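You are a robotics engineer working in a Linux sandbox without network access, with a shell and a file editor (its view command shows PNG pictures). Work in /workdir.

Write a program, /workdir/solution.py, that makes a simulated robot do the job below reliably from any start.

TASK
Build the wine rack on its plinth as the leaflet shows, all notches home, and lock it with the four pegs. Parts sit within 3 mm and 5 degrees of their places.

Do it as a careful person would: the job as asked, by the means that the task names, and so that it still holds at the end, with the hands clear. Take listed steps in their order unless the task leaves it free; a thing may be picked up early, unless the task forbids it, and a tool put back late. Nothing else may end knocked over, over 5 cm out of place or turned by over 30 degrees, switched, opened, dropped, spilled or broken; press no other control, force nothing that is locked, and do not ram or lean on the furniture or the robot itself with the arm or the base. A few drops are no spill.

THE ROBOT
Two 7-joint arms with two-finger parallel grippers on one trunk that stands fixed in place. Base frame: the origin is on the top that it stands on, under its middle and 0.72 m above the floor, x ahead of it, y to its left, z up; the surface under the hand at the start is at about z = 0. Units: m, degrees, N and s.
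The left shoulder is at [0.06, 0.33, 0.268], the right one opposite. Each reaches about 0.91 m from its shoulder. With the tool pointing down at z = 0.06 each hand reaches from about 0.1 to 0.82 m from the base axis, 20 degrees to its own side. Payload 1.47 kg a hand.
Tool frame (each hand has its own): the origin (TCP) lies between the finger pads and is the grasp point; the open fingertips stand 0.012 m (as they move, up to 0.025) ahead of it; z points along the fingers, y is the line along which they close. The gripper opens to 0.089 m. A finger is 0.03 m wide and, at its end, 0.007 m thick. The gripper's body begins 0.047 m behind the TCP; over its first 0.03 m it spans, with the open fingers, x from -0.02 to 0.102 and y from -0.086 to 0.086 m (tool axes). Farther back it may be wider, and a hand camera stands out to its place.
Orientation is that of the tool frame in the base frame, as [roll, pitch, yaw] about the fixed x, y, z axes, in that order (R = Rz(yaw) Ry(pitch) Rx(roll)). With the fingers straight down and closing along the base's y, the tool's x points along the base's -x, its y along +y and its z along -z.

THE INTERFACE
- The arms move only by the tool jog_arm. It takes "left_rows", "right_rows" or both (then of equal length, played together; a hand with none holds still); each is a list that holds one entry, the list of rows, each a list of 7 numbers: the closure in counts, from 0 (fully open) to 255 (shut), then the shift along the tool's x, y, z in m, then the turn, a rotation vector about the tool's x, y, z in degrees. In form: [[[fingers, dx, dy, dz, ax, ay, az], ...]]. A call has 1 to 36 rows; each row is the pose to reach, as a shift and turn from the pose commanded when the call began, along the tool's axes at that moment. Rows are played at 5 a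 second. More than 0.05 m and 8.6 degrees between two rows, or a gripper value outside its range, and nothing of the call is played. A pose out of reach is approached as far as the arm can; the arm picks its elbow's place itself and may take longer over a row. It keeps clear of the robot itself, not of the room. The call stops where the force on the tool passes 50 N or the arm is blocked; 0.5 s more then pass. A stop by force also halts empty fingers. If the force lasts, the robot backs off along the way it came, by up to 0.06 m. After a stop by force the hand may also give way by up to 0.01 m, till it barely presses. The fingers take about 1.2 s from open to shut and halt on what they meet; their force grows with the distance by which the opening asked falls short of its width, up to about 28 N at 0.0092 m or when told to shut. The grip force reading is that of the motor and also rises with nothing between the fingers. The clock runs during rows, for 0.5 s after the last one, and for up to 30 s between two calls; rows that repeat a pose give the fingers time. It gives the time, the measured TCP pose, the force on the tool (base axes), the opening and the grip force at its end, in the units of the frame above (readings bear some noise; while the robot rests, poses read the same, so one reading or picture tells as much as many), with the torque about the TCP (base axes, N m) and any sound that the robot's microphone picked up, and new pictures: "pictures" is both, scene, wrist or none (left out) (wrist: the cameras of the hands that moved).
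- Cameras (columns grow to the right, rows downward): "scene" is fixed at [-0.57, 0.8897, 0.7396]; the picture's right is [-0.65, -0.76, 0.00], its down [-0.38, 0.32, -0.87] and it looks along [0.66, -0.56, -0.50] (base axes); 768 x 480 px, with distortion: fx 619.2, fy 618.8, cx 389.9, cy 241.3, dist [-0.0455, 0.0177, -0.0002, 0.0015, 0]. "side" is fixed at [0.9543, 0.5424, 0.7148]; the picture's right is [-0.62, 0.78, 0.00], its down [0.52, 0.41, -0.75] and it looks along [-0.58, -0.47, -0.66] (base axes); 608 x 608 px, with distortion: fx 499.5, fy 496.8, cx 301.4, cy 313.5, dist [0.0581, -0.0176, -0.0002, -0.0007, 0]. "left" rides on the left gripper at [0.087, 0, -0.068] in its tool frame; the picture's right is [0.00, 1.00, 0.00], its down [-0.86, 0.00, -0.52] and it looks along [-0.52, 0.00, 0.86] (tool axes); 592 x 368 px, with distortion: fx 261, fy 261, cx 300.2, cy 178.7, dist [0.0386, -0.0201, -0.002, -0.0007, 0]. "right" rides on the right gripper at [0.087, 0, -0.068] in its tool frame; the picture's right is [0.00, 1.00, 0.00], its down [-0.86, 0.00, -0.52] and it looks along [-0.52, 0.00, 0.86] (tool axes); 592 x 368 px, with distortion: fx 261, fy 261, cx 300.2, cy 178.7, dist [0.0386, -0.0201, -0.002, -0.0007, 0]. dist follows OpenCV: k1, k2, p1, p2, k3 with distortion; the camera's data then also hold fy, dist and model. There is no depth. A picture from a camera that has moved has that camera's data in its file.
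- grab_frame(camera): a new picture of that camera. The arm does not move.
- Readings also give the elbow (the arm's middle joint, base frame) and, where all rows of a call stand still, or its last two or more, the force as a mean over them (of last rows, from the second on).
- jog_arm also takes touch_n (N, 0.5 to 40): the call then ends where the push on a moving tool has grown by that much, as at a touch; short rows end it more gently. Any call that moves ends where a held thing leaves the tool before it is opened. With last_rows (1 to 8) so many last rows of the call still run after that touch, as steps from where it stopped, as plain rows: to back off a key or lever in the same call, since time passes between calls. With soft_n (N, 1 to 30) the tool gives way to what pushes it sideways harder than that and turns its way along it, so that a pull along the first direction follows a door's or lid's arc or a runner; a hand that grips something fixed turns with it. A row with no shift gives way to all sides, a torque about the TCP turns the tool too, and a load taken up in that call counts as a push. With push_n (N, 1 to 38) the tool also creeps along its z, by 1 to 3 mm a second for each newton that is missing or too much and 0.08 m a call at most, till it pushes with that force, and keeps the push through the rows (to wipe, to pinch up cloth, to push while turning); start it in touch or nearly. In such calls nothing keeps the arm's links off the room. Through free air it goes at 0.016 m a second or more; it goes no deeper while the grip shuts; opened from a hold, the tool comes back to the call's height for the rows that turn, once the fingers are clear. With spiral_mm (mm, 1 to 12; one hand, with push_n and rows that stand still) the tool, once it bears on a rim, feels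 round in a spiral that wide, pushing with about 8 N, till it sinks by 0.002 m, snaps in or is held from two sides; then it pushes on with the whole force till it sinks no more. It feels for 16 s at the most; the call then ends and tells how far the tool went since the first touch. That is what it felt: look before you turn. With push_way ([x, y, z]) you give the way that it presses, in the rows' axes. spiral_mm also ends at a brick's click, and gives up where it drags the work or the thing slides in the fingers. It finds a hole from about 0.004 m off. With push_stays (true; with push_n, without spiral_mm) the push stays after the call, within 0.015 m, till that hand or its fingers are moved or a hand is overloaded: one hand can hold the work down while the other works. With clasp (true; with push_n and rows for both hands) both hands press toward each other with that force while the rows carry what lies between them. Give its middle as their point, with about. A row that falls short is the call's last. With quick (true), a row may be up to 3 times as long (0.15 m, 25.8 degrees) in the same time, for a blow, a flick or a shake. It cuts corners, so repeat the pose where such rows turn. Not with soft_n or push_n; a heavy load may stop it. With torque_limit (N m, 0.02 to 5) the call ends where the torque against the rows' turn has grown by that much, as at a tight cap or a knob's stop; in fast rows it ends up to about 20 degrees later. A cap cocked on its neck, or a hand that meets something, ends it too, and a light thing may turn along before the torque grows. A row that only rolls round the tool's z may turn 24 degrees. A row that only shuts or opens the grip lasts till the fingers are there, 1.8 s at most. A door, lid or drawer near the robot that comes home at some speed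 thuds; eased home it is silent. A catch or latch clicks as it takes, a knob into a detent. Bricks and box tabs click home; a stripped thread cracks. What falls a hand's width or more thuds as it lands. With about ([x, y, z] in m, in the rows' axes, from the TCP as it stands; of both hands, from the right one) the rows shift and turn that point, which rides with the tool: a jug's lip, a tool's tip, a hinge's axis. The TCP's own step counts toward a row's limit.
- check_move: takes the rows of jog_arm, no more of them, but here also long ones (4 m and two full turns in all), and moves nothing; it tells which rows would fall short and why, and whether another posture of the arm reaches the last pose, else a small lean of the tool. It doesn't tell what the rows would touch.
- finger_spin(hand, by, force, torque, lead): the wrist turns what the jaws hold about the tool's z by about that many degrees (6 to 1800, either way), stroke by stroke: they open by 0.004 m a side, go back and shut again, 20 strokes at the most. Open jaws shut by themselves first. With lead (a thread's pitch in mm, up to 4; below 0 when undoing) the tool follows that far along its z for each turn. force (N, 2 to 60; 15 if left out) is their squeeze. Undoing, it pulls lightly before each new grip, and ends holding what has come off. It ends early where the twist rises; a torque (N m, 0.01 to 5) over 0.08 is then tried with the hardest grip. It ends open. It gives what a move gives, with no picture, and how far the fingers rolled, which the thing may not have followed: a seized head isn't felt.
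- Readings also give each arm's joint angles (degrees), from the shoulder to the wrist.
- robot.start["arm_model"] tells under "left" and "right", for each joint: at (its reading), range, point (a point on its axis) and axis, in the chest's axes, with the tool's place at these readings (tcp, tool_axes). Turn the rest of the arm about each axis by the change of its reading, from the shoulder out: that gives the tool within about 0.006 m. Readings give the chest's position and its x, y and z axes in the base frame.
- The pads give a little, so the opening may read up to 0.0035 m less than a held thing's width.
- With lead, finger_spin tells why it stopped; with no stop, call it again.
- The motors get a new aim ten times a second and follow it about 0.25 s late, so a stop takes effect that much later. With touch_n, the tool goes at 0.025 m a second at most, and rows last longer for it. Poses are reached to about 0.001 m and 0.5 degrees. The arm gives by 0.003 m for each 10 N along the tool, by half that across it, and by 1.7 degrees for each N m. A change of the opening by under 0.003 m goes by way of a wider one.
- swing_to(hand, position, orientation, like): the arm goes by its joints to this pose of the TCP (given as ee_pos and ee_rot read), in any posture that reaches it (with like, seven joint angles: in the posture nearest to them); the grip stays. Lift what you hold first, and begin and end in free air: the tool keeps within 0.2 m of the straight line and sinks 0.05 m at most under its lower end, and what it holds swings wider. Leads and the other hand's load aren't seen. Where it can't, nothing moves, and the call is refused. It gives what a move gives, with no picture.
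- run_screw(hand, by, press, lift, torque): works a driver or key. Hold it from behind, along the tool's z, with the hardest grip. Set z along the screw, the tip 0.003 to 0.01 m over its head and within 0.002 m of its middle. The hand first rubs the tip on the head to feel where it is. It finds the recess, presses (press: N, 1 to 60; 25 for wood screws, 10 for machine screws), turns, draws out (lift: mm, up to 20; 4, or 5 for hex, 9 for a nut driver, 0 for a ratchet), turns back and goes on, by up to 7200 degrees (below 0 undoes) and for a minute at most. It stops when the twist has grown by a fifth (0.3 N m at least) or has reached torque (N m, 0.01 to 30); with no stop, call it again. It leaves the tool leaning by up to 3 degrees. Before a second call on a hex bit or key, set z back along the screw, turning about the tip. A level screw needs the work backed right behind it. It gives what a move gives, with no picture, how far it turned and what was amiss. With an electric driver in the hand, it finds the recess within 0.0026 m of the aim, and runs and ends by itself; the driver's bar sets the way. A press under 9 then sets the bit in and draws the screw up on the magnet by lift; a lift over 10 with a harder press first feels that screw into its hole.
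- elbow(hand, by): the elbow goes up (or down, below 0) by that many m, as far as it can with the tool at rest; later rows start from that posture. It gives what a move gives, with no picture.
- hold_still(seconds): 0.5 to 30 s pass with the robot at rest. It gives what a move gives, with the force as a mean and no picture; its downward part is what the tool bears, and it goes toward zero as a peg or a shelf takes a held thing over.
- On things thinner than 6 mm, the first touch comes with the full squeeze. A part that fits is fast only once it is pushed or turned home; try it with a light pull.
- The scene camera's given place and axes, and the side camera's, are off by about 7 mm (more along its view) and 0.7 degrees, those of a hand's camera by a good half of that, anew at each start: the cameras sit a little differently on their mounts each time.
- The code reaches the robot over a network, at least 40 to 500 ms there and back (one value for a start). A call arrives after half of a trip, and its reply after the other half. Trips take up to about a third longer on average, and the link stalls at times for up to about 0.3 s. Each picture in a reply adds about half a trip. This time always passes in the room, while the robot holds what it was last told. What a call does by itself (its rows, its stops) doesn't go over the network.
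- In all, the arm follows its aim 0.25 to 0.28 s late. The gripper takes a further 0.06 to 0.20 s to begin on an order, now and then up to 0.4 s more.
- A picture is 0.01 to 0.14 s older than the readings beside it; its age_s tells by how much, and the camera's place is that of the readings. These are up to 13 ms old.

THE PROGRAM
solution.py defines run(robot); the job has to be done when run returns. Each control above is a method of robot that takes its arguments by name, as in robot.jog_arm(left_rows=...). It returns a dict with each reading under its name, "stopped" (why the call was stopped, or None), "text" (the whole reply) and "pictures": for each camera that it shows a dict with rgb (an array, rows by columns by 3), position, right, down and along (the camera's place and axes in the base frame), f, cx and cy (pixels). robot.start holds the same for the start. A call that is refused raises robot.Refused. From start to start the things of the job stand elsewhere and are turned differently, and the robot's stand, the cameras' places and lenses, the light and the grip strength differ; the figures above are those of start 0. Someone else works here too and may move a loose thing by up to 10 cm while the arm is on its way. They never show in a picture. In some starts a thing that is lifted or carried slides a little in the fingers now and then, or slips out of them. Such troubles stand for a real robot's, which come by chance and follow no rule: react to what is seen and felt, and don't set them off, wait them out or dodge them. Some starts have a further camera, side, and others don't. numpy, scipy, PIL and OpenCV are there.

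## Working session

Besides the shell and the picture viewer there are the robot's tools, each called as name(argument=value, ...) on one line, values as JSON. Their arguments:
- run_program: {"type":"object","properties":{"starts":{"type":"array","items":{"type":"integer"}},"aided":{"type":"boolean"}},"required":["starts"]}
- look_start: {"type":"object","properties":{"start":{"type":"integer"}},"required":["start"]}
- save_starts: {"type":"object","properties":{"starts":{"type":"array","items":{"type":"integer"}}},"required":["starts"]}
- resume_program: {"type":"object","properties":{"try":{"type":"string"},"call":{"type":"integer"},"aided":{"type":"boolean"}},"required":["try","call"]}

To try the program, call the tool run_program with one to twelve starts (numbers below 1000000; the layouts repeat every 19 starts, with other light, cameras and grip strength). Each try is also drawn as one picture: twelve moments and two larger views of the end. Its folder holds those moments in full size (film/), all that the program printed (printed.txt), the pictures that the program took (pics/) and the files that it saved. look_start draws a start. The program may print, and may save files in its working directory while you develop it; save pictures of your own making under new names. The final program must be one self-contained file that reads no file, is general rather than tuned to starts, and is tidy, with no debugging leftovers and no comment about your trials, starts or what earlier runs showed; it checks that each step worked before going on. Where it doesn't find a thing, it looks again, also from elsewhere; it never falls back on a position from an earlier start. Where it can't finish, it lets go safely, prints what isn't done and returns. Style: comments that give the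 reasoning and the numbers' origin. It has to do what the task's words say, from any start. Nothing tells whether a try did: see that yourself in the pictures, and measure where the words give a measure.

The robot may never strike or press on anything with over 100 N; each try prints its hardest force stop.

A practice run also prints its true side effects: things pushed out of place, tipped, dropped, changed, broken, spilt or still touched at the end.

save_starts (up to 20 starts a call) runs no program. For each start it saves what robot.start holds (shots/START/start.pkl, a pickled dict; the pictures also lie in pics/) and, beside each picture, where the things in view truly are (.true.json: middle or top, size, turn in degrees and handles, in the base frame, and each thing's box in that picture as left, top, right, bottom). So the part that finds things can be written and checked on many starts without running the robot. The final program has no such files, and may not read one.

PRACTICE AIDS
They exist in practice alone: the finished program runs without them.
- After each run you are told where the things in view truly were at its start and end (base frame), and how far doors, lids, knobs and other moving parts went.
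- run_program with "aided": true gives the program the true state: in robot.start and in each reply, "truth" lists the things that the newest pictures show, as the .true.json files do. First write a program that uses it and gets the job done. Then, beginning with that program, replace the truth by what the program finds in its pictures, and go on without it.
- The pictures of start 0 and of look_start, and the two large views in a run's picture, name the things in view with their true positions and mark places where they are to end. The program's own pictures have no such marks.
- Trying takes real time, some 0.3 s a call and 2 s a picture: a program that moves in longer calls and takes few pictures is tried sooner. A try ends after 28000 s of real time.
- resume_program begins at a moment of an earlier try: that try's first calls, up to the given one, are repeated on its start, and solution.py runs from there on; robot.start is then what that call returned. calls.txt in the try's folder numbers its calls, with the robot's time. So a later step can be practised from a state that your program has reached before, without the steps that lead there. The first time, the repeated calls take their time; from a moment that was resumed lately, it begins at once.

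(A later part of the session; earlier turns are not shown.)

```bash
cd /workdir; cat src/80_work.py src/85_build.py; cat dev/x_common.py dev/x_build.py dev/sim_plan.py dev/sub.py dev/log.sh
```

```text
# ---------------------------------------------------------------- taking and putting

RESTING = play(10, 10, 0.5, 0.5, 0.5, 5)  # in the base's axes: a thing whose height and lean are known, seen once more
IN_PADS = play(4, 0.3, 4, 0.4, 3, 0.4)  # in the tool's axes: a thing may slide and turn between the pads, no more
SHIFTED = play(1, 1, 0.4, 0.1, 0.1, 0.3)  # the plinth, which is loose
SEATED = play(0.4, 0.4, 0.3, 0.4, 0.1, 0.2)  # what the play in the notches allows
HOME = 0.002  # a part counts as home within this; on a notch's edge it stands 10 mm higher


def spread(shape, a, b):
    """How far the ends of a thing are apart between two of its poses."""
    corners = box_corners(shape.bounds[None])[0] * ((0, 0, 1) if shape is PEG else (1, 0, 1))
    return np.linalg.norm(apply(a, corners) - apply(b, corners), axis=1).max()


class Worker(Planner):
    """Takes things and puts them down or into the rack, checking each step."""

    def __init__(self, robot):
        super().__init__(robot)
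        self.built = {}  # number of a place: the body in it

    def measure(self, body, views, weights, reach=6):
        """Fits a body to fresh views. If they don't show it near where it should be, it is left as it was."""
        before = body.pose
        match = fit({body: (before, weights)}, views, self.visible(), reach)[body]
        self.note("  measure", body.shape.name, *match, inverse(before) @ body.pose)
        if match.share < 0.42 or match.count < 15:
            body.pose = before
        return match.share >= 0.42 and match.count >= 15

    def take(self, pick):
        hand, body, grip = pick[:3]
        self.note("take", hand, body, grip.cost, grip.before, grip.gap)
        self.withdraw(hand)
        if abs(self.gap(hand) - grip.gap) > 0.002:
            self.step(hand, gap=grip.gap)
        self.go(hand, pick.approach[0], then=[*pick.approach, *pick.lift])
        self.views = []
        for distances, options in (((0.05,), {"pace": 0.015}), ((0.018, 0), {"pace": 0.005, "touch_n": 5})):
            self.look(hand)
            if not self.measure(body, self.views, about(RESTING, pose(rotation=body.pose[:3, :3])), 9):
                raise Trouble("the %s is not where it was" % body)
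            at = body.pose @ grip.before
            stopped = self.creep(hand, at, -at[:3, 2], distances, **options)
        miss = untwist(inverse(at) @ self.tool(hand))
        self.note("  down", stopped, twist(miss), self.force(hand))
        if np.linalg.norm(miss[:3]) > 0.003:
            self.shunned.append((hand, pick.approach[0]))
            raise Trouble("the fingers did not get to the %s: %s" % (body, stopped))
        self.step(hand, gap=0, rest=1)
        miss = untwist(inverse(at) @ self.tool(hand))
        self.note("  shut", self.gap(hand), self.last[hand + "_grip_force"], twist(miss), self.force(hand))
        # The pads bring the thing into their middle plane; within that plane it stays where it was.
        self.held[hand] = body, inverse(grip.after @ twist(miss * (1, 0, 1, 0, 1, 0)))
        stopped = self.slide(hand, pick.rise, pace=0.015)
        self.note("  lift", stopped, self.gap(hand), self.force(hand))
        self.views = []
        if self.gap(hand) < 0.004:
            raise Trouble("the %s hand is empty" % hand)

    def align(self, hand, place, slot, watched):
        """Measures the held thing and its seat in the same pictures, so that the cameras' errors drop out."""
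        body, in_hand = self.held[hand]
        views = [self.look(other(hand))] if watched else []
        views.append(self.look(hand))
        if not self.measure(self.plinth, views, SHIFTED):
            raise Trouble("the rack is not where it was")
        weights = about(IN_PADS, in_hand)
        self.measure(body, views[:1], weights, 12)
        if not self.measure(body, views, weights, 5):
            raise Trouble("the %s is not seen in the hand" % body.shape.name)
        self.held[hand] = body, inverse(views[-1].tool) @ body.pose
        self.note("  in hand", in_hand, self.held[hand][1])
        return self.seat(place, slot, views)

    def seat(self, place, slot, views):
        """Where a thing has to go: the plinth's groove, the notches of the two parts under it, or a bar's hole."""
        seat = self.plinth.pose @ slot
        offsets = []
        for number in [p.number for p in PLACES if p.layer == place.layer - 1]:
            part = self.built[number]
            planned = part.pose
            span = RAIL_SPAN if part.shape is RAIL else SIDE_SPAN
            notch = min(((s * span, 0, part.shape.high[2]) for s in (-1, 1)), key=lambda n: np.linalg.norm(apply(planned, n) - seat[:3, 3]))
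            if place.shape is not PEG or np.linalg.norm(apply(planned, notch) - seat[:3, 3]) < 0.03:
                self.measure(part, views, SEATED, 4)
                offsets.append([apply(inverse(seat) @ where, notch) for where in (planned, part.pose)])
                part.pose = planned
        if not offsets:
            return seat
        planned, found = np.moveaxis(offsets, 1, 0)
        yaw = math.degrees(np.ptp(planned[:, 0]) and np.diff(found[:, 1])[0] / np.diff(planned[:, 0])[0])
        return seat @ flat(*(found - planned).mean(0), yaw)

    def release(self, hand, gap):
        body, in_hand = self.held[hand]
        body.pose = self.tool(hand) @ in_hand
        self.step(hand, gap=gap, rest=1)
        self.held[hand] = None
        self.step(hand, shift(z=-0.06), pace=0.015)
        self.views = []

    def height(self, hand, seat):
        return (self.tool(hand) @ self.held[hand][1])[2, 3] - seat[2, 3]

    def log(self, tag, hand, seat, *more):
        self.note("  " + tag, inverse(seat) @ self.tool(hand) @ self.held[hand][1], self.force(hand), np.array(self.last[hand + "_ft_torque"]), *more)

    def sink(self, hand, seat):
        """Lowers what the hand holds till it bears on something. Returns whether it is then home."""
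        way = self.tool(hand)[:3, :3].T @ Z * -(self.height(hand, seat) + 0.005)
        stopped = self.step(hand, pose(way), pace=0.002, touch_n=7)
        self.log("sink", hand, seat, bool(stopped))
        return self.height(hand, seat) < HOME

    def wiggle(self, hand, seat, radius):
        """Pushes down lightly and moves the thing about in a small loop, till the notches' lead-ins take it."""
        to_tool = inverse(self.tool(hand))
        centre = shift(z=self.height(hand, seat)) @ seat @ inverse(self.held[hand][1])
        loop = [shift(radius * cosd(a), radius * sind(a)) for a in range(0, 361, 45)] + [np.eye(4)] * 3
        stopped = self.jog(hand, [untwist(to_tool @ move @ centre) for move in loop], push_n=4, push_way=(-to_tool[:3, 2]).tolist())
        self.log("wiggle", hand, seat, stopped)

    def insert(self, hand, place, seat):
        self.creep(hand, seat @ inverse(self.held[hand][1]), Z, place.entry - place.release + np.array([0.014, 0.007, 0.002]), pace=0.006)
        self.log("creep", hand, seat)
        for radius in (0.001, 0.0018):
            if self.sink(hand, seat):
                return True
            self.wiggle(hand, seat, radius)
        return self.sink(hand, seat)

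    def fit_in(self, hand, place, put):
        body = self.held[hand][0]
        slot = inverse(self.plinth.pose) @ put.target
        self.note("fit", hand, place.shape.name, slot, put.postures[0])
        self.go(hand, put.postures[0], then=put.postures)
        end = 0 if body.shape is PEG else body.shape.high[0] - 0.02
        points = apply(put.target, [(x, 0, place.entry + 0.02 if end else -0.01) for x in (-end, end)])
        watched = self.stand_by(hand, points, self.tool(hand)[:3, 1], put.postures)
        self.note("  watched", watched, self.joints(other(hand)))
        for _ in range(3):
            seat = self.align(hand, place, slot, watched)
            if self.insert(hand, place, seat):
                break
            self.slide(hand, (place.entry - place.release + HOVER - self.height(hand, seat)) * Z, pace=0.008)
        else:
            raise Trouble("the %s does not go in" % body.shape.name)
        self.release(hand, put.gap)
        body.base, body.on_base = self.plinth, shift(z=-place.release) @ slot
        self.built[place.number] = body
        views = [self.look(h) for h in HANDS if watched or h == hand]
        self.measure(self.plinth, views, SHIFTED)
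        planned = body.pose
        self.measure(body, views, play(2, 2, 8, 2, 3, 1), 12)
        body.pose = planned

    def set_down(self, hand, put):
        body = self.held[hand][0]
        self.note("set down", hand, body.shape.name, put.target)
        self.go(hand, put.postures[0], then=put.postures)
        at = put.target @ inverse(self.held[hand][1])
        self.creep(hand, at, Z, (0.02,), pace=0.015)
        stopped = self.creep(hand, at, Z, (-0.002,), pace=0.003, touch_n=3)
        self.log("down", hand, put.target, stopped)
        self.release(hand, put.gap)
        body.pose = shift(z=-0.002) @ put.target
        if not self.measure(body, [self.look(hand)], about(RESTING, pose(rotation=body.pose[:3, :3])), 12):
            raise Trouble("the %s is not where it was put" % body)


# ---------------------------------------------------------------- the job

class Builder(Worker):
    """Works through the leaflet one step at a time, each chosen from how things stand."""

    def __init__(self, robot):
        super().__init__(robot)
        self.peg_spots = []  # where a peg can still be taken when the rack stands

    def open_places(self):
        """The empty places of the lowest layer that has any."""
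        empty = [place for place in PLACES if place.number not in self.built]
        return [place for place in empty if place.layer == empty[0].layer]

    def loose(self, shape):
        return [body for body in self.lying_about() if body.shape is shape and body.base is None]

    def targets(self, places):
        """The poses in which a part may be let go at some places, and from how high it comes."""
        turns = range(0, 360, 30) if places[0].shape is PEG else (0, 180)
        poses = [shift(z=p.release) @ self.plinth.pose @ p.slot @ turn(Z, a) for p in places for a in turns]
        return poses, places[0].entry - places[0].release + HOVER

    @contextlib.contextmanager
    def finished(self):
        """Plans in the room as it will be when only the pegs are left."""
        bodies = self.bodies
        self.bodies = [b for b in bodies if b.shape not in LAYERS]
        self.bodies += [Body(p.shape, self.plinth.pose @ p.slot, self.plinth) for p in PLACES if p.shape is not PEG]
        try:
            yield
        finally:
            self.bodies = bodies

    def test_of_spots(self, shape):
        """A test of whether a thing that waits at some pose can be brought from there to its place."""
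        places = [p for p in PLACES if p.shape is shape and p.number not in self.built]
        targets = self.targets([p for p in places if p.layer == places[0].layer])
        room = self.finished if shape is PEG else contextlib.nullcontext
        body, grips, tried = Body(shape, stance(shape)), [], set()
        with room():
            for hand, _, grip in self.picks([body]):
                key = hand, grip.after.round(4).tobytes()
                if firm(shape, grip.after) and key not in tried and len(grips) < 10:
                    if all(h != hand or apart(g.after, grip.after)[1] > 5 for h, g in grips):
                        tried.add(key)
                        grips += [(hand, grip)] * bool(self.best_put(hand, (body, inverse(grip.after)), *targets))

        def useful(where):
            body.pose = where
            with room():
                return any(self.plan_pick(hand, body, grip) for hand, grip in grips)
        return useful

    def plan_relay(self, bodies):
        """A pick with which one of the things can be put where it is easier to get, or None."""
        for body in bodies:
            picks = []
            for hand, _, grip in self.picks([body]):
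                upright = laid(body.shape, stance(body.shape), inverse(grip.after)) @ grip.after
                if upright[2, 2] < -0.55 and all(p.hand != hand or apart(p.grip.before, grip.before)[1] > 25 for p in picks):
                    picks += filter(None, [self.plan_pick(hand, body, grip)])
                    if len(picks) > 4:
                        break
            holds = [(pick.hand, inverse(pick.grip.after)) for pick in picks]
            wait = holds and self.plan_wait(body, holds, self.test_of_spots(body.shape))
            if wait:
                return next(pick for pick, hold in zip(picks, holds) if hold[1] is wait[1])
        return None

    def walled_in(self):
        """The pegs that the finished rack would keep the hands from."""
        pegs = []
        with self.finished():
            for peg in self.loose(PEG):
                if not any(apart(peg.pose, spot)[0] < 0.003 for spot in self.peg_spots):
                    if any(self.plan_pick(*option) for option in self.picks([peg]) if firm(PEG, option[2].after)):
                        self.peg_spots.append(peg.pose)
                    else:
                        pegs.append(peg)
        return pegs

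    def deliver(self, hand):
        """Builds in what a hand holds or, if that can't be done now or with this grip, puts it down."""
        (body, in_hand), places = self.held[hand], self.open_places()
        ready = body.shape is places[0].shape and firm(body.shape, inverse(in_hand))
        put = ready and self.best_put(hand, self.held[hand], *self.targets(places))
        if put:
            place = min(places, key=lambda p: apart(self.plinth.pose @ p.slot, put.target)[0])
            return self.fit_in(hand, place, put)
        wait = self.plan_wait(body, [(hand, in_hand)], self.test_of_spots(body.shape))
        wait = wait or self.plan_wait(body, [(hand, in_hand)], lambda where: True)
        if wait is None:
            raise Trouble("no place to put the %s down" % body.shape.name)
        return self.set_down(hand, wait[2])

    def advance(self):
        for hand in HANDS:
            if self.held[hand]:
                return self.deliver(hand)
        places = self.open_places()
        pick = places[0].shape is not PEG and self.plan_relay(self.walled_in())
        if not pick:
            bodies = self.loose(places[0].shape)
            pick = self.plan_move(bodies, *self.targets(places))
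            pick = pick or self.plan_relay(bodies)
        if not pick:
            raise Trouble("no way to bring a %s to its place" % places[0].shape.name)
        return self.take(pick)

import pickle,time,os,traceback
def desc(T):
    e=Rotation.from_matrix(T[:3,:3]).as_euler('xyz',degrees=True); return '(%.1f %.1f %.1f | %.2f %.2f %.2f)'%(*T[:3,3]*1000,*e)
LOG=open('log.txt','w',buffering=1)
def fmt(x):
    if isinstance(x,np.ndarray): return desc(x) if x.shape==(4,4) else np.array2string(x,precision=4,suppress_small=True)
    if isinstance(x,(float,np.floating)): return '%.3f'%x
    if isinstance(x,(tuple,list)): return '['+' '.join(fmt(a) for a in x)+']'
    return str(x)
class Counted:
    def __init__(s,r,n=0):
        s.r=r; s.n=n; s.Refused=r.Refused; s.start=dict(r.start)
    def __getattr__(s,name):
        if name.startswith('__'): raise AttributeError(name)
        f=getattr(s.r,name)
        def call(**kw):
            s.n+=1; return f(**kw)
        return call
def note(self,*w): LOG.write('%6.1f #%d %s\n'%(self.last['clock'],self.robot.n,' '.join(fmt(x) for x in w)))
Watcher.note=note
_trouble=Trouble.__init__
def _tinit(self,*a): LOG.write('       TROUBLE %s\n'%a); _trouble(self,*a)
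Trouble.__init__=_tinit
os.makedirs('views',exist_ok=True)
_look=Watcher.look
def look(self,hand):
    v=_look(self,hand); v.n=self.robot.n; v.hand=hand
    d={k:x for k,x in v.__dict__.items() if k not in('camera','smooth','_cells','free')}; d['free']=cv2.imencode('.png',v.free)[1]
    c=v.camera; d['cam']=(c.error,c.table,c.mount); d['bodies']=[(b.shape.name,b.pose) for b in self.bodies if b.shape.colour]
    d['last']={k:x for k,x in self.last.items() if k not in('pictures','text','arm_model')}
    d['held']={h:x and (self.bodies.index(x[0]),x[1]) for h,x in self.held.items()}
    pickle.dump(d,open('views/%03d.pkl'%v.n,'wb')); return v
Watcher.look=look
SHAPES={s.name:s for s in list(KIT)+[BENCH]}
class _P(pickle.Pickler):
    def __init__(s,f): super().__init__(f); s.objs=[]
    def persistent_id(s,o):
        if isinstance(o,Shape): return ('s',o.name)
        if isinstance(o,Place): return ('p',o.number)
        if isinstance(o,(Body,Camera)):
            if not any(o is x for x in s.objs): s.objs.append(o)
            return (type(o).__name__,[o is x for x in s.objs].index(True))
class _U(pickle.Unpickler):
    def __init__(s,f): super().__init__(f); s.objs={}
    def persistent_load(s,p):
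        if p[0]=='s': return SHAPES[p[1]]
        if p[0]=='p': return PLACES[p[1]]
        c=globals()[p[0]]; return s.objs.setdefault(p[1],c.__new__(c))
SKIP=('robot','arms','arm_balls','fixed','views','last')
def checkpoint(w):
    os.makedirs('cp',exist_ok=True)
    d={k:x for k,x in w.__dict__.items() if k not in SKIP}; d['last']={k:x for k,x in w.last.items() if k not in('pictures','arm_model')}
    with open('cp/%03d.pkl'%w.robot.n,'wb') as f:
        p=_P(f); p.dump(d); i=0
        while i<len(p.objs): p.dump(p.objs[i].__dict__); i+=1
    w.note('== checkpoint',len(w.built),'cpu',round(time.process_time()))
def restore(w,path):
    with open(path,'rb') as f:
        u=_U(f); d=u.load(); i=0
        while i<len(u.objs): x=u.load(); u.objs[i].__dict__.update(x); i+=1
    w.__dict__.update(d); w.views=[]; return w
def begin(robot,resume):
    if resume:
        r=Counted(robot,resume[1]); r.start=dict(pickle.load(open('/workdir/runs/%s/start.pkl'%resume[0],'rb')))
    else: r=Counted(robot)
    pickle.dump({k:x for k,x in r.start.items() if k!='pictures'},open('start.pkl','wb'))
    w=Builder(r)
    if resume: restore(w,'/workdir/runs/%s/cp/%03d.pkl'%tuple(resume))
    else: w.survey()
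    return w
RESUME=None
def run(robot):
    w=begin(robot,RESUME); fails=0
    try:
        while len(w.built)<len(PLACES):
            checkpoint(w); w.advance(); w.shunned=[]
    except Trouble as e: print('TROUBLE',e)
    checkpoint(w)
    print(len(w.built),w.last['clock'],round(time.process_time()))
# dry run of the whole job with perfect execution: planning and routes only
import sys,time; sys.path.insert(0,'/workdir/dev')
from tr import *
from tr import _P
class Dry(Builder):
    def setq(s,h,q):
        s.last[h+'_joint angles']=list(q); T=s.arms[h].forward(q)[0]
        s.last[h+'_ee_pos']=T[:3,3]; s.last[h+'_ee_rot']=Rotation.from_matrix(T[:3,:3]).as_euler('xyz',degrees=True)
    def slide(s,h,way,**k): s.setq(h,s.arms[h].posture(shift(*way)@s.tool(h),s.joints(h)))
    def follow(s,h,way): s.setq(h,way[-1])
    def take(s,p):
        s.last[p.hand+'_finger_gap']=p.grip.gap; s.go(p.hand,p.approach[0],then=[*p.approach,*p.lift]); s.setq(p.hand,p.lift[-1]); s.last[p.hand+'_finger_gap']=0.014
        s.held[p.hand]=p.body,inverse(p.grip.after); s.out.append('%s%s%.0f'%({PANEL:'P',RAIL:'R',RUNNER:'U',BAR:'B',PEG:'g'}[p.body.shape],p.hand[0],p.grip.cost))
    def drop(s,h,put):
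        (abs(s.joints(h)-put.postures[0]).max()<1 or s.go(h,put.postures[0],then=put.postures)); s.setq(h,put.postures[-1]); s.last[h+'_finger_gap']=put.gap; b=s.held[h][0]; s.held[h]=None; return b
    def fit_in(s,h,place,put):
        s.go(h,put.postures[0],then=put.postures); b=s.held[h][0]; e=(b.shape.high[0]-0.02)*(b.shape is not PEG)
        ok=s.stand_by(h,apply(put.target,[(-e,0,place.entry+0.02),(e,0,place.entry+0.02)]),s.tool(h)[:3,1],put.postures)
        if ok:
            eye=apply(s.tool(other(h))@s.cameras[other(h)].mount,np.zeros(3)); d=eye-put.target[:3,3]; s.out[-1]+='/%.0f,%.0f'%(np.linalg.norm(d)*100,math.degrees(math.acos(abs(unit(d)@s.tool(h)[:3,1]))))
        else: s.out[-1]+='/BLIND'
        b=s.drop(h,put); b.base,b.on_base=s.plinth,place.slot; s.built[place.number]=b
    def set_down(s,h,put):
        b=s.drop(h,put); b.pose=shift(z=-0.002)@put.target; s.out[-1]+='>(%.2f,%.2f)'%tuple(b.middle[:2])
def dry(s):
    w=mover(s,Dry); w.robot.n=0; return restore(w,'/tmp/dry%d.pkl'%s)
def save(w,path):
    d={k:x for k,x in w.__dict__.items() if k not in SKIP}; d['last']={k:x for k,x in w.last.items() if k not in('pictures','arm_model')}
    with open(path,'wb') as f:
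        p=_P(f); p.dump(d); i=0
        while i<len(p.objs): p.dump(p.objs[i].__dict__); i+=1
for s in map(int,sys.argv[1:] if __name__=='__main__' else []):
    w=mover(s,Dry); w.last=dict(w.last); w.bodies=lay(s); w.bench=w.all(BENCH)[0]; w.out=[]; t=time.process_time(); fails=0
    for h in HANDS: w.cameras[h]=cp('011_start3',51).cameras[h]
    for h in HANDS: w.setq(h,np.array([0,-20,0,110,0,90,0.]))
    while len(w.built)<18 and fails<3 and len(w.out)<40:
        t1=time.process_time()
        if not fails: save(w,'/tmp/dry%d.pkl'%s)
        try: w.advance(); fails=0; w.shunned=[]
        except Trouble as e: w.out.append('[%s]'%e); fails+=1
        if time.process_time()-t1>8: w.out.append('{%.0fs}'%(time.process_time()-t1))
    print(s,len(w.built),'%.0fs'%(time.process_time()-t),' '.join(w.out),flush=True)
def sub(f,a,b):
    f='/workdir/src/'+f if not f.startswith('dev') else '/workdir/'+f
    s=open(f).read(); assert s.count(a)==1,(f,a,s.count(a)); open(f,'w').write(s.replace(a,b))
def between(f,a,b,new):
    f='/workdir/src/'+f if not f.startswith('dev') else '/workdir/'+f
    s=open(f).read(); assert s.count(a)==1,(f,a,s.count(a)); i=s.index(a); j=s.index(b,i+1) if b else len(s); open(f,'w').write(s[:i]+new+s[j:])
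#!/bin/bash
# log.sh run [from-call] : log without the survey
awk -v n=${2:-0} '{c=$2; sub("#","",c)} /found/ && !on {next} /checkpoint/ {on=1} c+0>=n || /TROUBLE/' /workdir/runs/$1/log.txt | cut -c1-${3:-200}
```

```bash
cd /workdir; cat dev/tr.py dev/why.py; cat /tmp/s1.txt; ps aux | grep sim_plan | head; ls runs | tail -20; df -h /workdir | tail -1
```

```text
# dev: truth bodies and logs
import json,glob,pickle,sys,numpy as np
sys.path.insert(0,'/workdir/dev')
import k
from k import *
SH={'dark top bar':BAR,'notched runner':RUNNER,'rack plinth':PLINTH,'scalloped rail':RAIL,'side panel':PANEL}
def things(s):
    seen={}
    for f in glob.glob(f'/workdir/shots/{s%19}/pics/*.true.json'):
        for t in json.load(open(f))['things']: seen[(t['name'],tuple(t['centre']))]=t
    return list(seen.values())
def truth(s):
    tr=things(s); out=[]
    for t in tr:
        if t['name'] in SH:
            sh=SH[t['name']]; c=t['centre']; out.append(Body(sh,flat(c[0],c[1],c[2]-t['size'][2]/2,t['yaw'])))
    p=np.array([t['centre'] for t in tr if t['name']=='side panel']).mean(0); famB=[t['yaw'] for t in tr if t['name']=='side panel'][0]!=0
    T=flat(p[0],p[1],0,180*famB)@shift(-0.469,0.365,0)
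    out+=[Body(BENCH,T@flat(0.336,-0.05,0,-90)),Body(LEAFLET,T@flat(0.526,0.3335,0,-90)),Body(BLOCK,T@flat(0.213,-0.05,0,90)),
      Body(HOLDERS[0],T@flat(0.329,0.34,0,0)),Body(HOLDERS[1],T@flat(0.279,-0.365,0,0)),Body(HOLDERS[2],T@flat(0.469,-0.365,0,90))]
    return out
class Fake:
    Refused=RuntimeError
    def __init__(s,start): s.start=start
def mover(s,cls=None): return (cls or Mover)(Fake(pickle.load(open(f'/workdir/shots/{s%19}/start.pkl','rb'))))
def load(s,files=None):
    m=mover(s); cams={h:Camera() for h in HANDS}; views=[]
    for f in files or [f'/workdir/runs/006_start{s}/log.pkl']:
      for l in pickle.load(open(f,'rb')):
        h,r,p=l[:3]; m.last=r; n=len(m.arm_balls[h][1])
        v=View(p,cams[h],m.tool(h),m.gap(h),np.vstack([m.fixed,m.balls_now(other(h)),m.balls_now(h)[:n-6]])); v.hand=h; v.tag=l[3] if len(l)>3 else ''; v.rgb=p['rgb']; views.append(v)
    for h in HANDS:
        vs=[v for v in views if v.hand==h]
        if vs: cams[h].learn_table(vs)
    return m,cams,views
def show(v,bodies,sc=2,allb=None,mask=True):
    im=cv2.resize(v.rgb[...,::-1] if hasattr(v,'rgb') else (v.smooth>>8).astype(np.uint8)[...,::-1],None,fx=sc,fy=sc,interpolation=cv2.INTER_CUBIC)
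    if mask:
        cs=cv2.findContours(cv2.resize(v.clear,None,fx=sc,fy=sc,interpolation=0),cv2.RETR_LIST,cv2.CHAIN_APPROX_NONE)[0]; cv2.drawContours(im,cs,-1,(255,100,0),1)
    for b in bodies:
        o=Outline(v,b,allb or bodies)
        if len(o.marks)<1: continue
        o.measure(3); w,sure=o.wanted(np.zeros(12),0.7)
        for p,s_ in zip(v.project(o.marks[:,:3],b.pose)[0],sure):
            cv2.circle(im,tuple(int(x) for x in ((p+0.5)*sc-0.5)*16),12 if sc<3 else 20,(0,255,0) if s_>0.5 else (255,0,255),-1,cv2.LINE_AA,4)
    return im
def sheet(ims,cols,out='/workdir/v/a.png'):
    h=max(i.shape[0] for i in ims); w=max(i.shape[1] for i in ims)
    ims=[cv2.copyMakeBorder(i,0,h-i.shape[0],0,w-i.shape[1],0) for i in ims]
    while len(ims)%cols: ims.append(ims[0]*0)
    cv2.imwrite(out,np.vstack([np.hstack(ims[k:k+cols]) for k in range(0,len(ims),cols)]))
def desc(T):
    e=Rotation.from_matrix(T[:3,:3]).as_euler('xyz',degrees=True); return '(%.1f %.1f %.1f | %.2f %.2f %.2f)'%(*T[:3,3]*1000,*e)
def orth(v,T,ur,vr,s=4,grid=10,gain=1.0,gam=1.0):
    U,V=np.meshgrid(np.arange(ur[0],ur[1],1/s),np.arange(vr[1],vr[0],-1/s))
    q=v.project(np.stack([U,V,0*U],-1)/1000,T)[0].astype(np.float32)
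    im=cv2.remap((v.rgb if hasattr(v,'rgb') else (v.smooth>>8).astype(np.uint8))[...,::-1].copy(),q[...,0],q[...,1],cv2.INTER_CUBIC)
    im=np.clip(255*(im/255.*gain)**gam,0,255).astype(np.uint8); ov=im.copy()
    for a in range(int(np.ceil(ur[0]/grid))*grid,ur[1],grid):
        x=int(round((a-ur[0])*s));cv2.line(ov,(x,0),(x,9999),(255,255,0),1);cv2.putText(im,str(a),(x+2,10),0,0.35,(255,255,255),1)
    for a in range(int(np.ceil(vr[0]/grid))*grid,vr[1],grid):
        y=int(round((vr[1]-a)*s));cv2.line(ov,(0,y),(9999,y),(255,255,0),1);cv2.putText(im,str(a),(2,y-2),0,0.35,(255,255,255),1)
    return cv2.addWeighted(im,0.8,ov,0.2,0)
def load0():
    m,cams,views=load(0,['runs/006_start0/log.pkl','runs/003_start0/log.pkl','runs/004_start0/log.pkl']); B=truth(0)
    P,E=pickle.load(open('/workdir/dev/fit0.pkl','rb'))
    for b,(n,T) in zip(B,P): b.pose=T
    for h in HANDS: cams[h].error=E[h]
    return m,cams,views,B
def edge_errors(pairs,shapes,far=0.3):
    # pairs: (view, bodies)
    acc={}
    for v,B in pairs:
        for b in B:
            if b.shape not in shapes: continue
            o=Outline(v,b,B)
            if len(o.marks)<4: continue
            o.measure(3); w,sure=o.wanted(np.zeros(12),1.5)
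            for mk,r,wi,si in zip(o.marks,o.rows,w,sure):
                if np.linalg.norm(apply(b.pose,mk[:3])-v.eye)>far or si<0.4: continue
                p=mk[:3].copy(); d=mk[3:6]; sg=np.where(p<0,-1,1); sg[2]=1
                p=p*sg; d=d*sg; ax=np.argmax(abs(d))
                key=(b.shape.name,'xyz'[ax] if abs(d[ax])>0.999 else 'o',*[(int(round(p[i]*1e3)) if i!=ax else -1) if abs(d[ax])>0.999 else int(round(p[i]*100))*10 for i in range(3)])
                acc.setdefault(key,[]).append(np.r_[r[:3]*sg/1000,wi])
    for key in sorted(acc):
        A=np.array(acc[key])
        if len(A)<12: continue
        N=A[:,:3].T@A[:,:3]+np.eye(3)*0.02*len(A); x=np.linalg.solve(N,A[:,:3].T@A[:,3])
        print(key,len(A),x.round(2),'rms %.2f'%np.std(A[:,3]-A[:,:3]@x))
SHAPES={s.name:s for s in list(KIT)+[BENCH]}
def lay(s): return [Body(SHAPES[n],T) for n,T in pickle.load(open(f'/workdir/dev/lay/{s%19}.pkl','rb'))]
import functools,os
@functools.lru_cache
def pic_files(d):
    ns=sorted(int(os.path.basename(f)[:-4]) for f in glob.glob(d+'/views/*.pkl'))
    fs=sorted((f for f in glob.glob(d+'/pics/*.png') if not os.path.basename(f).startswith('000')),key=lambda f:int(os.path.basename(f).split('_')[0]))
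    return dict(zip(ns[::-1],fs[::-1]))
def loadview(d,n,cams=None):
    import os
    x=pickle.load(open(f'{d}/views/{n:03d}.pkl','rb')); v=View.__new__(View); v.__dict__.update({k:y for k,y in x.items() if k!='clear'})
    f=pic_files(d)[n]; v.rgb=cv2.imread(f)[...,::-1].copy()
    v.smooth=cv2.GaussianBlur(v.rgb.astype(np.uint16)*256,(0,0),0.7); v._cells=None
    v.free=cv2.imdecode(x['free'],0) if 'free' in x else 255*np.unpackbits(x['clear'])[:v.rgb.shape[0]*v.rgb.shape[1]].reshape(v.rgb.shape[:2])
    if cams is not None and v.hand in cams: v.camera=cams[v.hand]
    else:
        v.camera=Camera(); v.camera.error,v.camera.table,m=x['cam']; v.camera.given=[m]; v.camera.known=True
        if cams is not None: cams[v.hand]=v.camera
    v.B=[Body(SHAPES[n_],T) for n_,T in x['bodies']]
    return v
def loadrun(d,ns=None):
    cams={}; ns=ns or sorted(pic_files(d))
    return [loadview(d,n,cams) for n in ns[::-1]][::-1]
def crop(v,p,half=40,sc=4,bodies=(),allb=None):
    im=show(v,bodies,sc,allb,mask=False); c=v.project(np.array([p]))[0][0]*sc
    im=cv2.getRectSubPix(im,(2*half*sc,2*half*sc),tuple(map(float,c))); cv2.putText(im,'#%s'%getattr(v,'n',''),(4,14),0,0.5,(0,255,255),1); return im

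def top(B,S=260,x0=-0.15,y0=0.85,W=1.7,H=1.25):
    im=np.full((int(H*S),int(W*S),3),255,np.uint8)
    px=lambda p:np.c_[(y0-p[:,1])*S,(H+x0-p[:,0])*S]
    col={'yellow':(40,190,230),'red':(40,60,200),'brown':(40,60,90),'grey':(150,150,150),'white':(230,210,190),'table':(215,230,240)}
    for b in sorted(B,key=lambda b:(b.shape is not BENCH,b.shape.colour!='grey',b.shape is not PLINTH,b.shape is PEG)):
        for i,c in enumerate(apply(b.pose,box_corners(b.shape.boxes))):
            cc=col[b.shape.colour] if b.shape is not PEG else (255,0,0)
            if b.shape is BENCH and i: cc=(120,200,120)
            if b.shape is BENCH and i==3: continue
            cv2.fillConvexPoly(im,cv2.convexHull((px(c)*16).astype(np.int32)),cc,cv2.LINE_AA,4)
    for y in (.33,-.33):
        c=tuple(px(np.array([[.06,y]]))[0].astype(int).tolist()); cv2.circle(im,c,int(.055*S),(0,0,0),-1); cv2.circle(im,c,int(.71*S),(0,0,0),1)
    cv2.circle(im,tuple(px(np.array([[0,0.]]))[0].astype(int).tolist()),int(.06*S),(0,0,0),-1)
    return im

class _P(pickle.Pickler):
    def __init__(s,f): super().__init__(f); s.objs=[]
    def persistent_id(s,o):
        if isinstance(o,Shape): return ('s',o.name)
        if isinstance(o,Place): return ('p',o.number)
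        if isinstance(o,(Body,Camera)):
            if not any(o is x for x in s.objs): s.objs.append(o)
            return (type(o).__name__,[o is x for x in s.objs].index(True))
class _U(pickle.Unpickler):
    def __init__(s,f): super().__init__(f); s.objs={}
    def persistent_load(s,p):
        if p[0]=='s': return SHAPES[p[1]]
        if p[0]=='p': return PLACES[p[1]]
        c=globals()[p[0]]; return s.objs.setdefault(p[1],c.__new__(c))
SKIP=('robot','arms','arm_balls','fixed','views','last')
def checkpoint(w):
    os.makedirs('cp',exist_ok=True)
    d={k:x for k,x in w.__dict__.items() if k not in SKIP}; d['last']={k:x for k,x in w.last.items() if k not in('pictures','arm_model')}
    with open('cp/%03d.pkl'%w.robot.n,'wb') as f:
        p=_P(f); p.dump(d); i=0
        while i<len(p.objs): p.dump(p.objs[i].__dict__); i+=1
    w.note('== checkpoint',len(w.built),'cpu',round(time.process_time()))
def restore(w,path):
    with open(path,'rb') as f:
        u=_U(f); d=u.load(); i=0
        while i<len(u.objs): x=u.load(); u.objs[i].__dict__.update(x); i+=1
    w.__dict__.update(d); w.views=[]; return w

def cp(d,n,cls=None):
    w=(cls or Builder)(Fake(pickle.load(open(f'/workdir/runs/{d}/start.pkl','rb')))); w.robot.n=n
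    return restore(w,f'/workdir/runs/{d}/cp/{n:03d}.pkl')
import sys,time,collections; sys.path.insert(0,'dev')
from tr import *
def why(w,b,n=6):
    c=collections.Counter(); near=[]
    for h,bb,g in w.picks([b]):
        at=b.pose@g.before; balls=hand_balls(g.gap); ce,r=apply_all([at],balls[:,:3]),balls[:,3]*1.27
        a=w.gaps(ce,r).min(); f=between_balls(ce,r,w.fixed[h]).min()
        if a<0: c['hand-body']+=1; continue
        if f<0: c['hand-fixed']+=1; continue
        qs=w.arms[h].postures(at)
        if not len(qs): c['ik']+=1; continue
        cl=w.clearance(h,qs,g.gap,grow=1.27)
        if cl.max()<0: c['arm']+=1; near.append((cl.max(),h,g.cost,qs[cl.argmax()].round(),at[:3,2].round(2),'arm')); continue
        ap=w.snug(h,[at@shift(z=-d) for d in np.linspace(0,.075,5)],g.gap)
        if ap is None: c['approach']+=1; near.append((cl.max(),h,g.cost,qs[cl.argmax()].round(),at[:3,2].round(2),'appr')); continue
        hv=w.clearance(h,ap[-1],g.gap)[0]
        if w.plan_pick(h,b,g): c['ok']+=1
        else: c['hover' if hv<0.02 else 'lift']+=1; near.append((hv,h,g.cost,qs[cl.argmax()].round(),at[:3,2].round(2),'hover/lift'))
    print(b,dict(c))
    for x in sorted(near,key=lambda x:-x[0])[:n]: print('    %.3f'%x[0],*x[1:])
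if __name__=='__main__':
  for s,p in ((3,(.053,-.082)),(15,(.110,-.018)),(17,(.049,-.082))):
    w=mover(s,Planner); w.bodies=[x for x in lay(s) if x.shape not in LAYERS]
    why(w,min(w.all(PEG),key=lambda b:np.linalg.norm(b.middle[:2]-p)))
14 18 40s Ul2/28,22 Ul2/28,39 Rl2/29,35 Rr2/29,35 Pl1/29,35 Pl1/29,41 Rr2/29,35 Rr2/29,35 Pl1/30,46 Pl1/29,35 Rr2/29,35 Rl2/29,35 Bl2/29,35 Bl9/29,41 gr0/30,38 gr0/30,38 gr7/30,37 gr1>(0.55,-0.08) gl0/30,43
18 18 72s gr2>(0.34,0.11) gr11>(0.29,0.07) Ul2/29,48 Ul7/28,33 Rr2/29,35 Rr2/29,35 Pl1/29,41 Pr1/30,46 Rr2/29,35 Rr2/29,35 Pl1/30,46 Pr1/30,46 Rr2/29,35 Rr11/29,35 Bl1/30,46 {13s} Bl4/29,35 gr0/38,41 gr0/30,38 gl0/30,38 gl5 {9s}>(0.36,0.12) gr0/30,38
5 18 28s Ul2/29,57 Ur4/28,33 Rl2/30,46 Rl2/29,35 Pr1/29,35 Pl1/30,46 Rl2/29,35 Rl2/29,35 Pl1/29,35 Pl1/29,35 Rl2/30,46 Rl2/29,35 Bl1/29,35 Bl2/29,35 gl1/30,38 gr4/40,73 gl4/30,38 gl15/30,44
9 18 42s Ul2/28,33 Ul6/37,64 Rl2/30,46 Rr2/29,35 Pl1/30,58 Pl1/29,35 Rr2/37,34 Rr2/28,24 Pl1/29,41 Pl1/29,35 Rr4/BLIND {10s} Rr8/29,41 Bl1/29,35 Bl5/29,35 gl0/30,38 gl0/30,38 gl1/30,38 gl11>(0.55,-0.01) gl0/30,38
agent     5651  0.0  0.0   4320  2628 ?        S    20:44   0:00 grep sim_plan
010_start0
010_start7
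011_start1
011_start3
011_start4
011_start7
011_start8
012_start3
013_start4
014_start4
015_start0
015_start11
015_start2
015_start3
015_start4
015_start6
015_start7
015_start8
016_start8
017_start4
/dev/vda        252G  2.5G   79G   4% /
```

```bash
cd /workdir; dev/log.sh 015_start7 | head -120
```

```text
 114.9 #49 == checkpoint 0 cpu 37
 114.9 #49 take left peg at (0.664, 0.284, 0.008) 9.946 (-6.0 -24.8 3.5 | 176.90 -74.36 79.28) 0.027
 132.5 #52   measure peg 0.650 49 0.540 (0.1 -0.0 -1.2 | -0.02 2.35 -0.15)
 134.1 #54   measure peg 0.642 95 0.525 (-0.0 0.0 -0.3 | -0.11 0.17 -0.02)
 138.1 #56   down None (-0.8 0.6 -0.1 | 0.07 0.16 -0.08) [-0.1  1.2  0.4]
 140.6 #57   shut 0.017 27.800 (-0.7 0.9 0.3 | -0.20 0.23 0.04) [ 0.3 -0.2 -0.4]
 142.5 #58   lift None 0.017 [ 0.3 -0.1  0.1]
 142.5 #58 == checkpoint 0 cpu 42
 142.5 #58 set down left peg (244.0 69.5 10.9 | -82.24 14.87 -28.00)
 153.2 #62   down (0.8 1.5 -0.6 | 0.15 -0.10 -0.07) [0.  0.9 1.5] [-0.05  0.02 -0.02] None
 156.2 #65   measure peg 0.696 47 0.507 (-0.0 0.5 1.7 | -0.33 -1.32 0.18)
 156.2 #65 == checkpoint 0 cpu 44
 156.2 #65 take left peg at (0.778, -0.026, 0.007) 11.254 (-5.9 -26.0 6.0 | 178.48 -63.00 78.56) 0.027
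 165.2 #68   measure peg 0.667 44 0.581 (-0.0 0.1 -1.8 | 0.12 -0.30 0.01)
 166.7 #70   measure peg 0.667 88 0.583 (-0.1 0.3 -0.7 | 0.29 -0.24 0.01)
 170.8 #72   down None (-0.7 -0.2 0.5 | 0.02 0.02 -0.30) [ 0.  -0.2 -0.3]
 172.5 #73   shut 0.018 27.700 (-0.6 0.1 0.6 | 0.02 0.02 -0.30) [0.9 0.4 0.5]
 174.0 #74   lift None 0.018 [ 0.  -0.5 -0.6]
 174.0 #74 == checkpoint 0 cpu 49
 174.0 #74 set down left peg (243.9 149.5 10.9 | -82.24 14.87 -28.00)
 182.9 #77   down (0.6 0.8 0.7 | 0.03 0.04 0.07) [ 0.1 -0.1  1.1] [ 0.04  0.01 -0.02] None
 185.9 #80   measure peg 0.614 44 0.587 (0.1 0.5 2.9 | 0.16 0.19 -0.04)
 185.9 #80 == checkpoint 0 cpu 51
 185.9 #80 take left runner at (0.729, 0.455, 0.019) 1.500 (0.0 0.0 35.1 | 180.00 0.00 180.00) 0.030
 192.9 #84   measure runner 0.734 74 0.451 (-0.6 0.0 0.1 | 0.08 -0.18 -0.07)
 194.6 #86   measure runner 0.726 146 0.467 (0.2 0.2 -0.1 | 0.10 -0.17 -0.03)
 198.7 #88   down None (-0.7 0.3 0.1 | -0.20 0.19 0.23) [-0.4  0.2 -0.1]
 200.4 #89   shut 0.014 27.800 (-0.7 0.3 0.0 | -0.20 0.19 0.23) [-0.2 -0.5  1. ]
 202.1 #90   lift None 0.014 [ 0.4 -0.2 -1.3]
 202.1 #90 == checkpoint 0 cpu 53
 202.1 #90 fit left runner (148.0 0.0 13.0 | -0.00 0.00 90.00) [  5.2726   8.3937   0.     133.1431  -0.0043  38.2379   7.3744]
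 207.3 #92   watched True [ 25.   54.5   0.6  69.7  67.4  76.2 159.2]
 207.3 #94   measure plinth 0.780 65 0.761 (-0.3 -0.0 0.4 | 0.02 0.02 -0.15)
 207.3 #94   measure runner 0.666 100 0.660 (-0.5 -0.2 1.0 | -0.24 0.30 0.06)
 207.3 #94   measure runner 0.660 140 0.642 (0.0 0.3 -0.1 | -0.08 0.18 -0.12)
 207.3 #94   in hand (0.6 0.0 35.1 | 180.00 0.19 180.00) (1.1 0.1 34.2 | 179.69 -0.29 -179.93)
 211.7 #97   creep (0.2 0.1 9.9 | -0.06 0.08 -0.02) [0.5 0.  0.1] [-0.02  0.01 -0.01]
 214.0 #98   sink (-0.4 -0.4 0.3 | -0.06 0.08 -0.02) [-0.6  0.8  0.1] [-0.01 -0.03  0.02] True
 217.0 #102   measure plinth 0.700 206 0.634 (-0.2 -0.0 -0.0 | 0.07 0.02 0.05)
 217.0 #102   measure runner 0.679 160 0.524 (-0.0 -1.0 -0.1 | -1.81 -0.13 0.14)
 217.0 #102 == checkpoint 1 cpu 54
 217.0 #102 take left runner at (0.824, 0.255, 0.015) 3.698 (10.2 -0.0 39.0 | 180.00 -24.00 180.00) 0.030
 223.4 #105   measure runner 0.756 76 0.614 (-0.3 -0.0 0.0 | 0.13 -0.07 0.27)
 224.9 #107   measure runner 0.740 151 0.596 (0.3 0.2 -0.1 | 0.26 -0.10 -0.00)
 229.0 #109   down None (-0.3 -0.2 0.8 | -0.15 0.09 -0.13) [-0.1  0.8 -1. ]
 230.7 #110   shut 0.014 27.900 (-0.2 -0.5 0.5 | -0.05 0.09 -0.13) [1.  0.5 0.6]
 232.2 #111   lift None 0.014 [-0.6 -1.1  0.3]
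 232.2 #111 == checkpoint 1 cpu 55
 232.2 #111 fit left runner (-148.0 -0.0 13.0 | 0.00 0.00 -90.00) [  30.6568   46.0329    0.       72.1373   12.9153   82.67   -151.369 ]
 242.8 #114   watched True [  -9.5   28.5    1.5  119.5   70.9   79.  -148. ]
 242.8 #116   measure plinth 0.684 145 0.486 (1.2 -0.2 -0.5 | -0.02 -0.11 0.04)
 242.8 #116   measure runner 0.593 89 0.582 (-0.4 0.4 0.6 | 0.25 -0.04 0.04)
 242.8 #116   measure runner 0.629 125 0.580 (0.3 0.4 -0.3 | 0.21 0.10 0.05)
 242.8 #116   in hand (-6.4 0.0 39.3 | 180.00 24.09 180.00) (-6.2 0.7 39.1 | -179.58 24.03 179.90)
 247.8 #119   creep (0.7 -0.9 10.4 | -0.23 -0.16 0.23) [0.5 0.4 0. ] [ 0.02 -0.02 -0.01]
 250.1 #120   sink (-0.1 -0.1 0.4 | -0.14 -0.06 0.19) [-1.2  1.5  0.6] [ 0.02  0.05 -0.05] True
 253.1 #124   measure plinth 0.678 331 0.652 (-0.5 -0.0 0.1 | -0.03 -0.01 0.03)
 253.1 #124   measure runner 0.660 161 0.533 (-0.0 0.2 0.1 | 0.63 0.18 0.13)
 253.1 #124 == checkpoint 2 cpu 56
 253.1 #124 take left rail at (0.466, -0.240, 0.028) 1.579 (0.0 0.0 30.1 | 180.00 0.00 0.00) 0.030
 265.1 #128   measure rail 0.802 102 0.631 (0.1 -0.3 -0.2 | 0.19 -0.04 -0.04)
 266.9 #130   measure rail 0.805 189 0.645 (-0.2 0.1 -0.2 | 0.22 0.07 -0.00)
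 270.9 #132   down None (-0.2 1.5 0.6 | 0.25 0.15 -0.02) [ 0.   0.2 -0.2]
 272.6 #133   shut 0.014 28.100 (-0.4 0.5 0.9 | 0.15 -0.35 -0.02) [-2.8 -0.7  0.1]
 274.3 #134   lift None 0.014 [ 1.2 -0.5 -1.3]
 274.3 #134 == checkpoint 2 cpu 58
 274.3 #134 fit left rail (-0.0 -65.0 22.0 | 0.00 0.00 0.00) [ 19.8348  23.2502   0.     108.4392   0.374   48.2092 111.661 ]
 282.8 #137   watched True [  68.8   22.1    0.7  119.   -88.7   57.3 -145.1]
 282.8 #139   measure plinth 0.682 176 0.656 (-0.4 -0.1 0.4 | 0.06 0.06 -0.02)
 282.8 #139   measure rail 0.678 126 0.628 (0.4 -0.2 0.6 | -0.24 -0.00 -0.28)
 282.8 #139   measure rail 0.679 146 0.662 (-0.4 -0.2 -0.1 | -0.13 -0.08 0.14)
 282.8 #139   in hand (0.5 0.0 29.2 | 180.00 0.35 0.00) (0.6 0.5 28.7 | 179.63 0.43 0.13)
 282.8 #139   measure runner 0.585 14 0.521 (0.0 0.0 -0.0 | -0.01 -0.00 0.00)
 282.8 #139   measure runner 0.679 84 0.627 (-0.0 -0.0 -0.1 | -0.08 -0.00 0.03)
 287.0 #142   creep (-0.1 -0.1 24.0 | -0.05 -0.04 0.01) [ 0.   0.2 -0.4] [-0.01 -0.01  0.  ]
 290.6 #143   sink (-0.2 -0.5 0.1 | -0.05 -0.04 0.01) [-0.7  0.1  0.9] [-0.07 -0.01 -0.15] True
 293.7 #147   measure plinth 0.670 396 0.662 (-0.2 -0.2 0.1 | 0.08 0.02 0.10)
 293.7 #147   measure rail 0.687 258 0.656 (0.0 -0.6 -0.1 | -0.99 -0.07 0.05)
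 293.7 #147 == checkpoint 3 cpu 59
 293.7 #147 take right rail at (0.508, -0.240, 0.028) 1.579 (0.0 0.0 30.1 | 180.00 0.00 0.00) 0.030
 304.8 #153   measure rail 0.761 98 0.472 (-0.1 -0.9 0.2 | 0.13 0.06 0.04)
 306.2 #155   measure rail 0.769 177 0.528 (0.2 0.3 0.0 | 0.12 -0.10 0.00)
 310.2 #157   down None (-0.7 -0.2 0.9 | 0.06 0.21 0.24) [ 0.5  0.3 -0.1]
 312.0 #158   shut 0.014 28.100 (-0.7 -0.1 0.7 | 0.06 0.21 0.24) [-0.8  1.   0.3]
 313.7 #159   lift None 0.014 [-0.4  1.  -0.7]
 313.7 #159 == checkpoint 3 cpu 60
 313.7 #159 fit right rail (0.0 65.0 22.0 | 0.00 0.00 180.00) [ 50.615   34.0161   0.      91.0938  -0.0391  55.1632 138.4835]
 326.6 #163   watched True [-10.4  54.5   1.8  63.   37.3 114.8 -62.6]
 326.6 #165   measure plinth 0.634 311 0.628 (-0.1 -0.0 -0.3 | -0.05 -0.03 0.06)
 326.6 #165   measure rail 0.743 118 0.677 (0.3 -0.1 0.0 | -0.16 0.13 0.05)
 326.6 #165   measure rail 0.700 137 0.581 (-0.1 -0.2 -0.0 | -0.14 -0.02 0.03)
 326.6 #165   in hand (0.6 0.0 29.3 | 180.00 -0.21 0.00) (0.8 0.3 29.3 | 179.70 -0.31 -0.08)
 326.6 #165   measure runner 0.653 27 0.612 (-0.1 0.1 -0.0 | -0.07 -0.01 -0.04)
 326.6 #165   measure runner 0.632 24 0.540 (0.2 -0.3 0.1 | 0.14 0.02 0.07)
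 331.0 #168   creep (0.8 0.7 23.3 | -0.10 -0.10 -0.06) [ 0.2  0.9 -1. ] [0.   0.03 0.01]
 334.7 #169   sink (-0.9 0.5 0.0 | -0.10 0.00 -0.06) [-1.3 -0.8  0.6] [0.09 0.02 0.05] True
 337.8 #173   measure plinth 0.628 525 0.623 (0.5 -0.4 0.0 | 0.04 -0.04 -0.10)
 337.8 #173   measure rail 0.690 230 0.648 (-0.5 0.0 -0.2 | -0.24 -0.10 -0.01)
 337.8 #173 == checkpoint 4 cpu 62
 337.8 #173 take left side panel at (0.430, 0.543, 0.059) 0.909 (0.0 0.0 98.1 | 180.00 0.00 180.00) 0.030
 344.0 #176   measure side panel 0.731 72 0.513 (-0.7 0.2 -0.4 | -0.03 0.09 0.08)
 346.3 #178   measure side panel 0.709 146 0.556 (0.3 -0.3 -0.3 | -0.04 -0.22 0.02)
 350.4 #180   down None (-0.5 -0.2 -0.2 | -0.04 0.00 0.07) [0.2 0.5 0.1]
 352.1 #181   shut 0.014 27.600 (0.5 -0.2 -0.4 | -0.04 0.00 0.07) [-0.1  0.   0.2]
 354.7 #182   lift None 0.014 [ 0.8  0.7 -1.8]
 354.7 #182 == checkpoint 4 cpu 63
 354.7 #182 fit left side panel (148.0 -0.0 45.0 | -0.00 0.00 90.00) [  5.2681  -1.7421   0.     124.9934  -0.0452  56.8916   7.4071]
 363.7 #186   watched True [ 25.1  49.7   0.   70.9  66.8  77.5 162.7]
 363.7 #188   measure plinth 0.651 501 0.626 (-0.2 0.2 -0.0 | 0.10 0.07 -0.05)
 363.7 #188   measure side panel 0.673 70 0.661 (-0.7 0.0 1.1 | 0.07 0.01 0.05)
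 363.7 #188   measure side panel 0.676 97 0.646 (0.1 0.1 0.0 | -0.06 -0.03 -0.20)
 363.7 #188   in hand (-0.5 0.0 98.4 | 180.00 0.00 180.00) (0.1 0.2 97.3 | -179.99 0.02 -179.85)
 363.7 #188   measure rail 0.649 161 0.635 (-0.1 -0.1 0.2 | -0.17 0.03 0.06)
 363.7 #188   measure rail 0.634 225 0.609 (-0.2 0.1 0.1 | -0.17 0.00 0.02)
 368.1 #191   creep (0.0 0.3 23.3 | -0.40 -0.09 0.39) [ 0.2  0.3 -1.6] [-0.01 -0.02 -0.02]
 372.0 #192   sink (-0.2 -0.2 0.6 | -0.30 0.01 0.19) [-0.5  0.1 -0.2] [0.01 0.09 0.01] True
 375.0 #196   measure plinth 0.657 650 0.636 (0.2 -0.1 -0.0 | 0.02 -0.00 0.08)
 375.0 #196   measure side panel 0.704 183 0.640 (-0.1 -2.1 0.2 | -1.22 0.11 0.17)
 375.0 #196 == checkpoint 5 cpu 65
 375.0 #196 take left side panel at (0.431, 0.387, 0.059) 0.909 (0.0 0.0 98.1 | 180.00 0.00 180.00) 0.030
```

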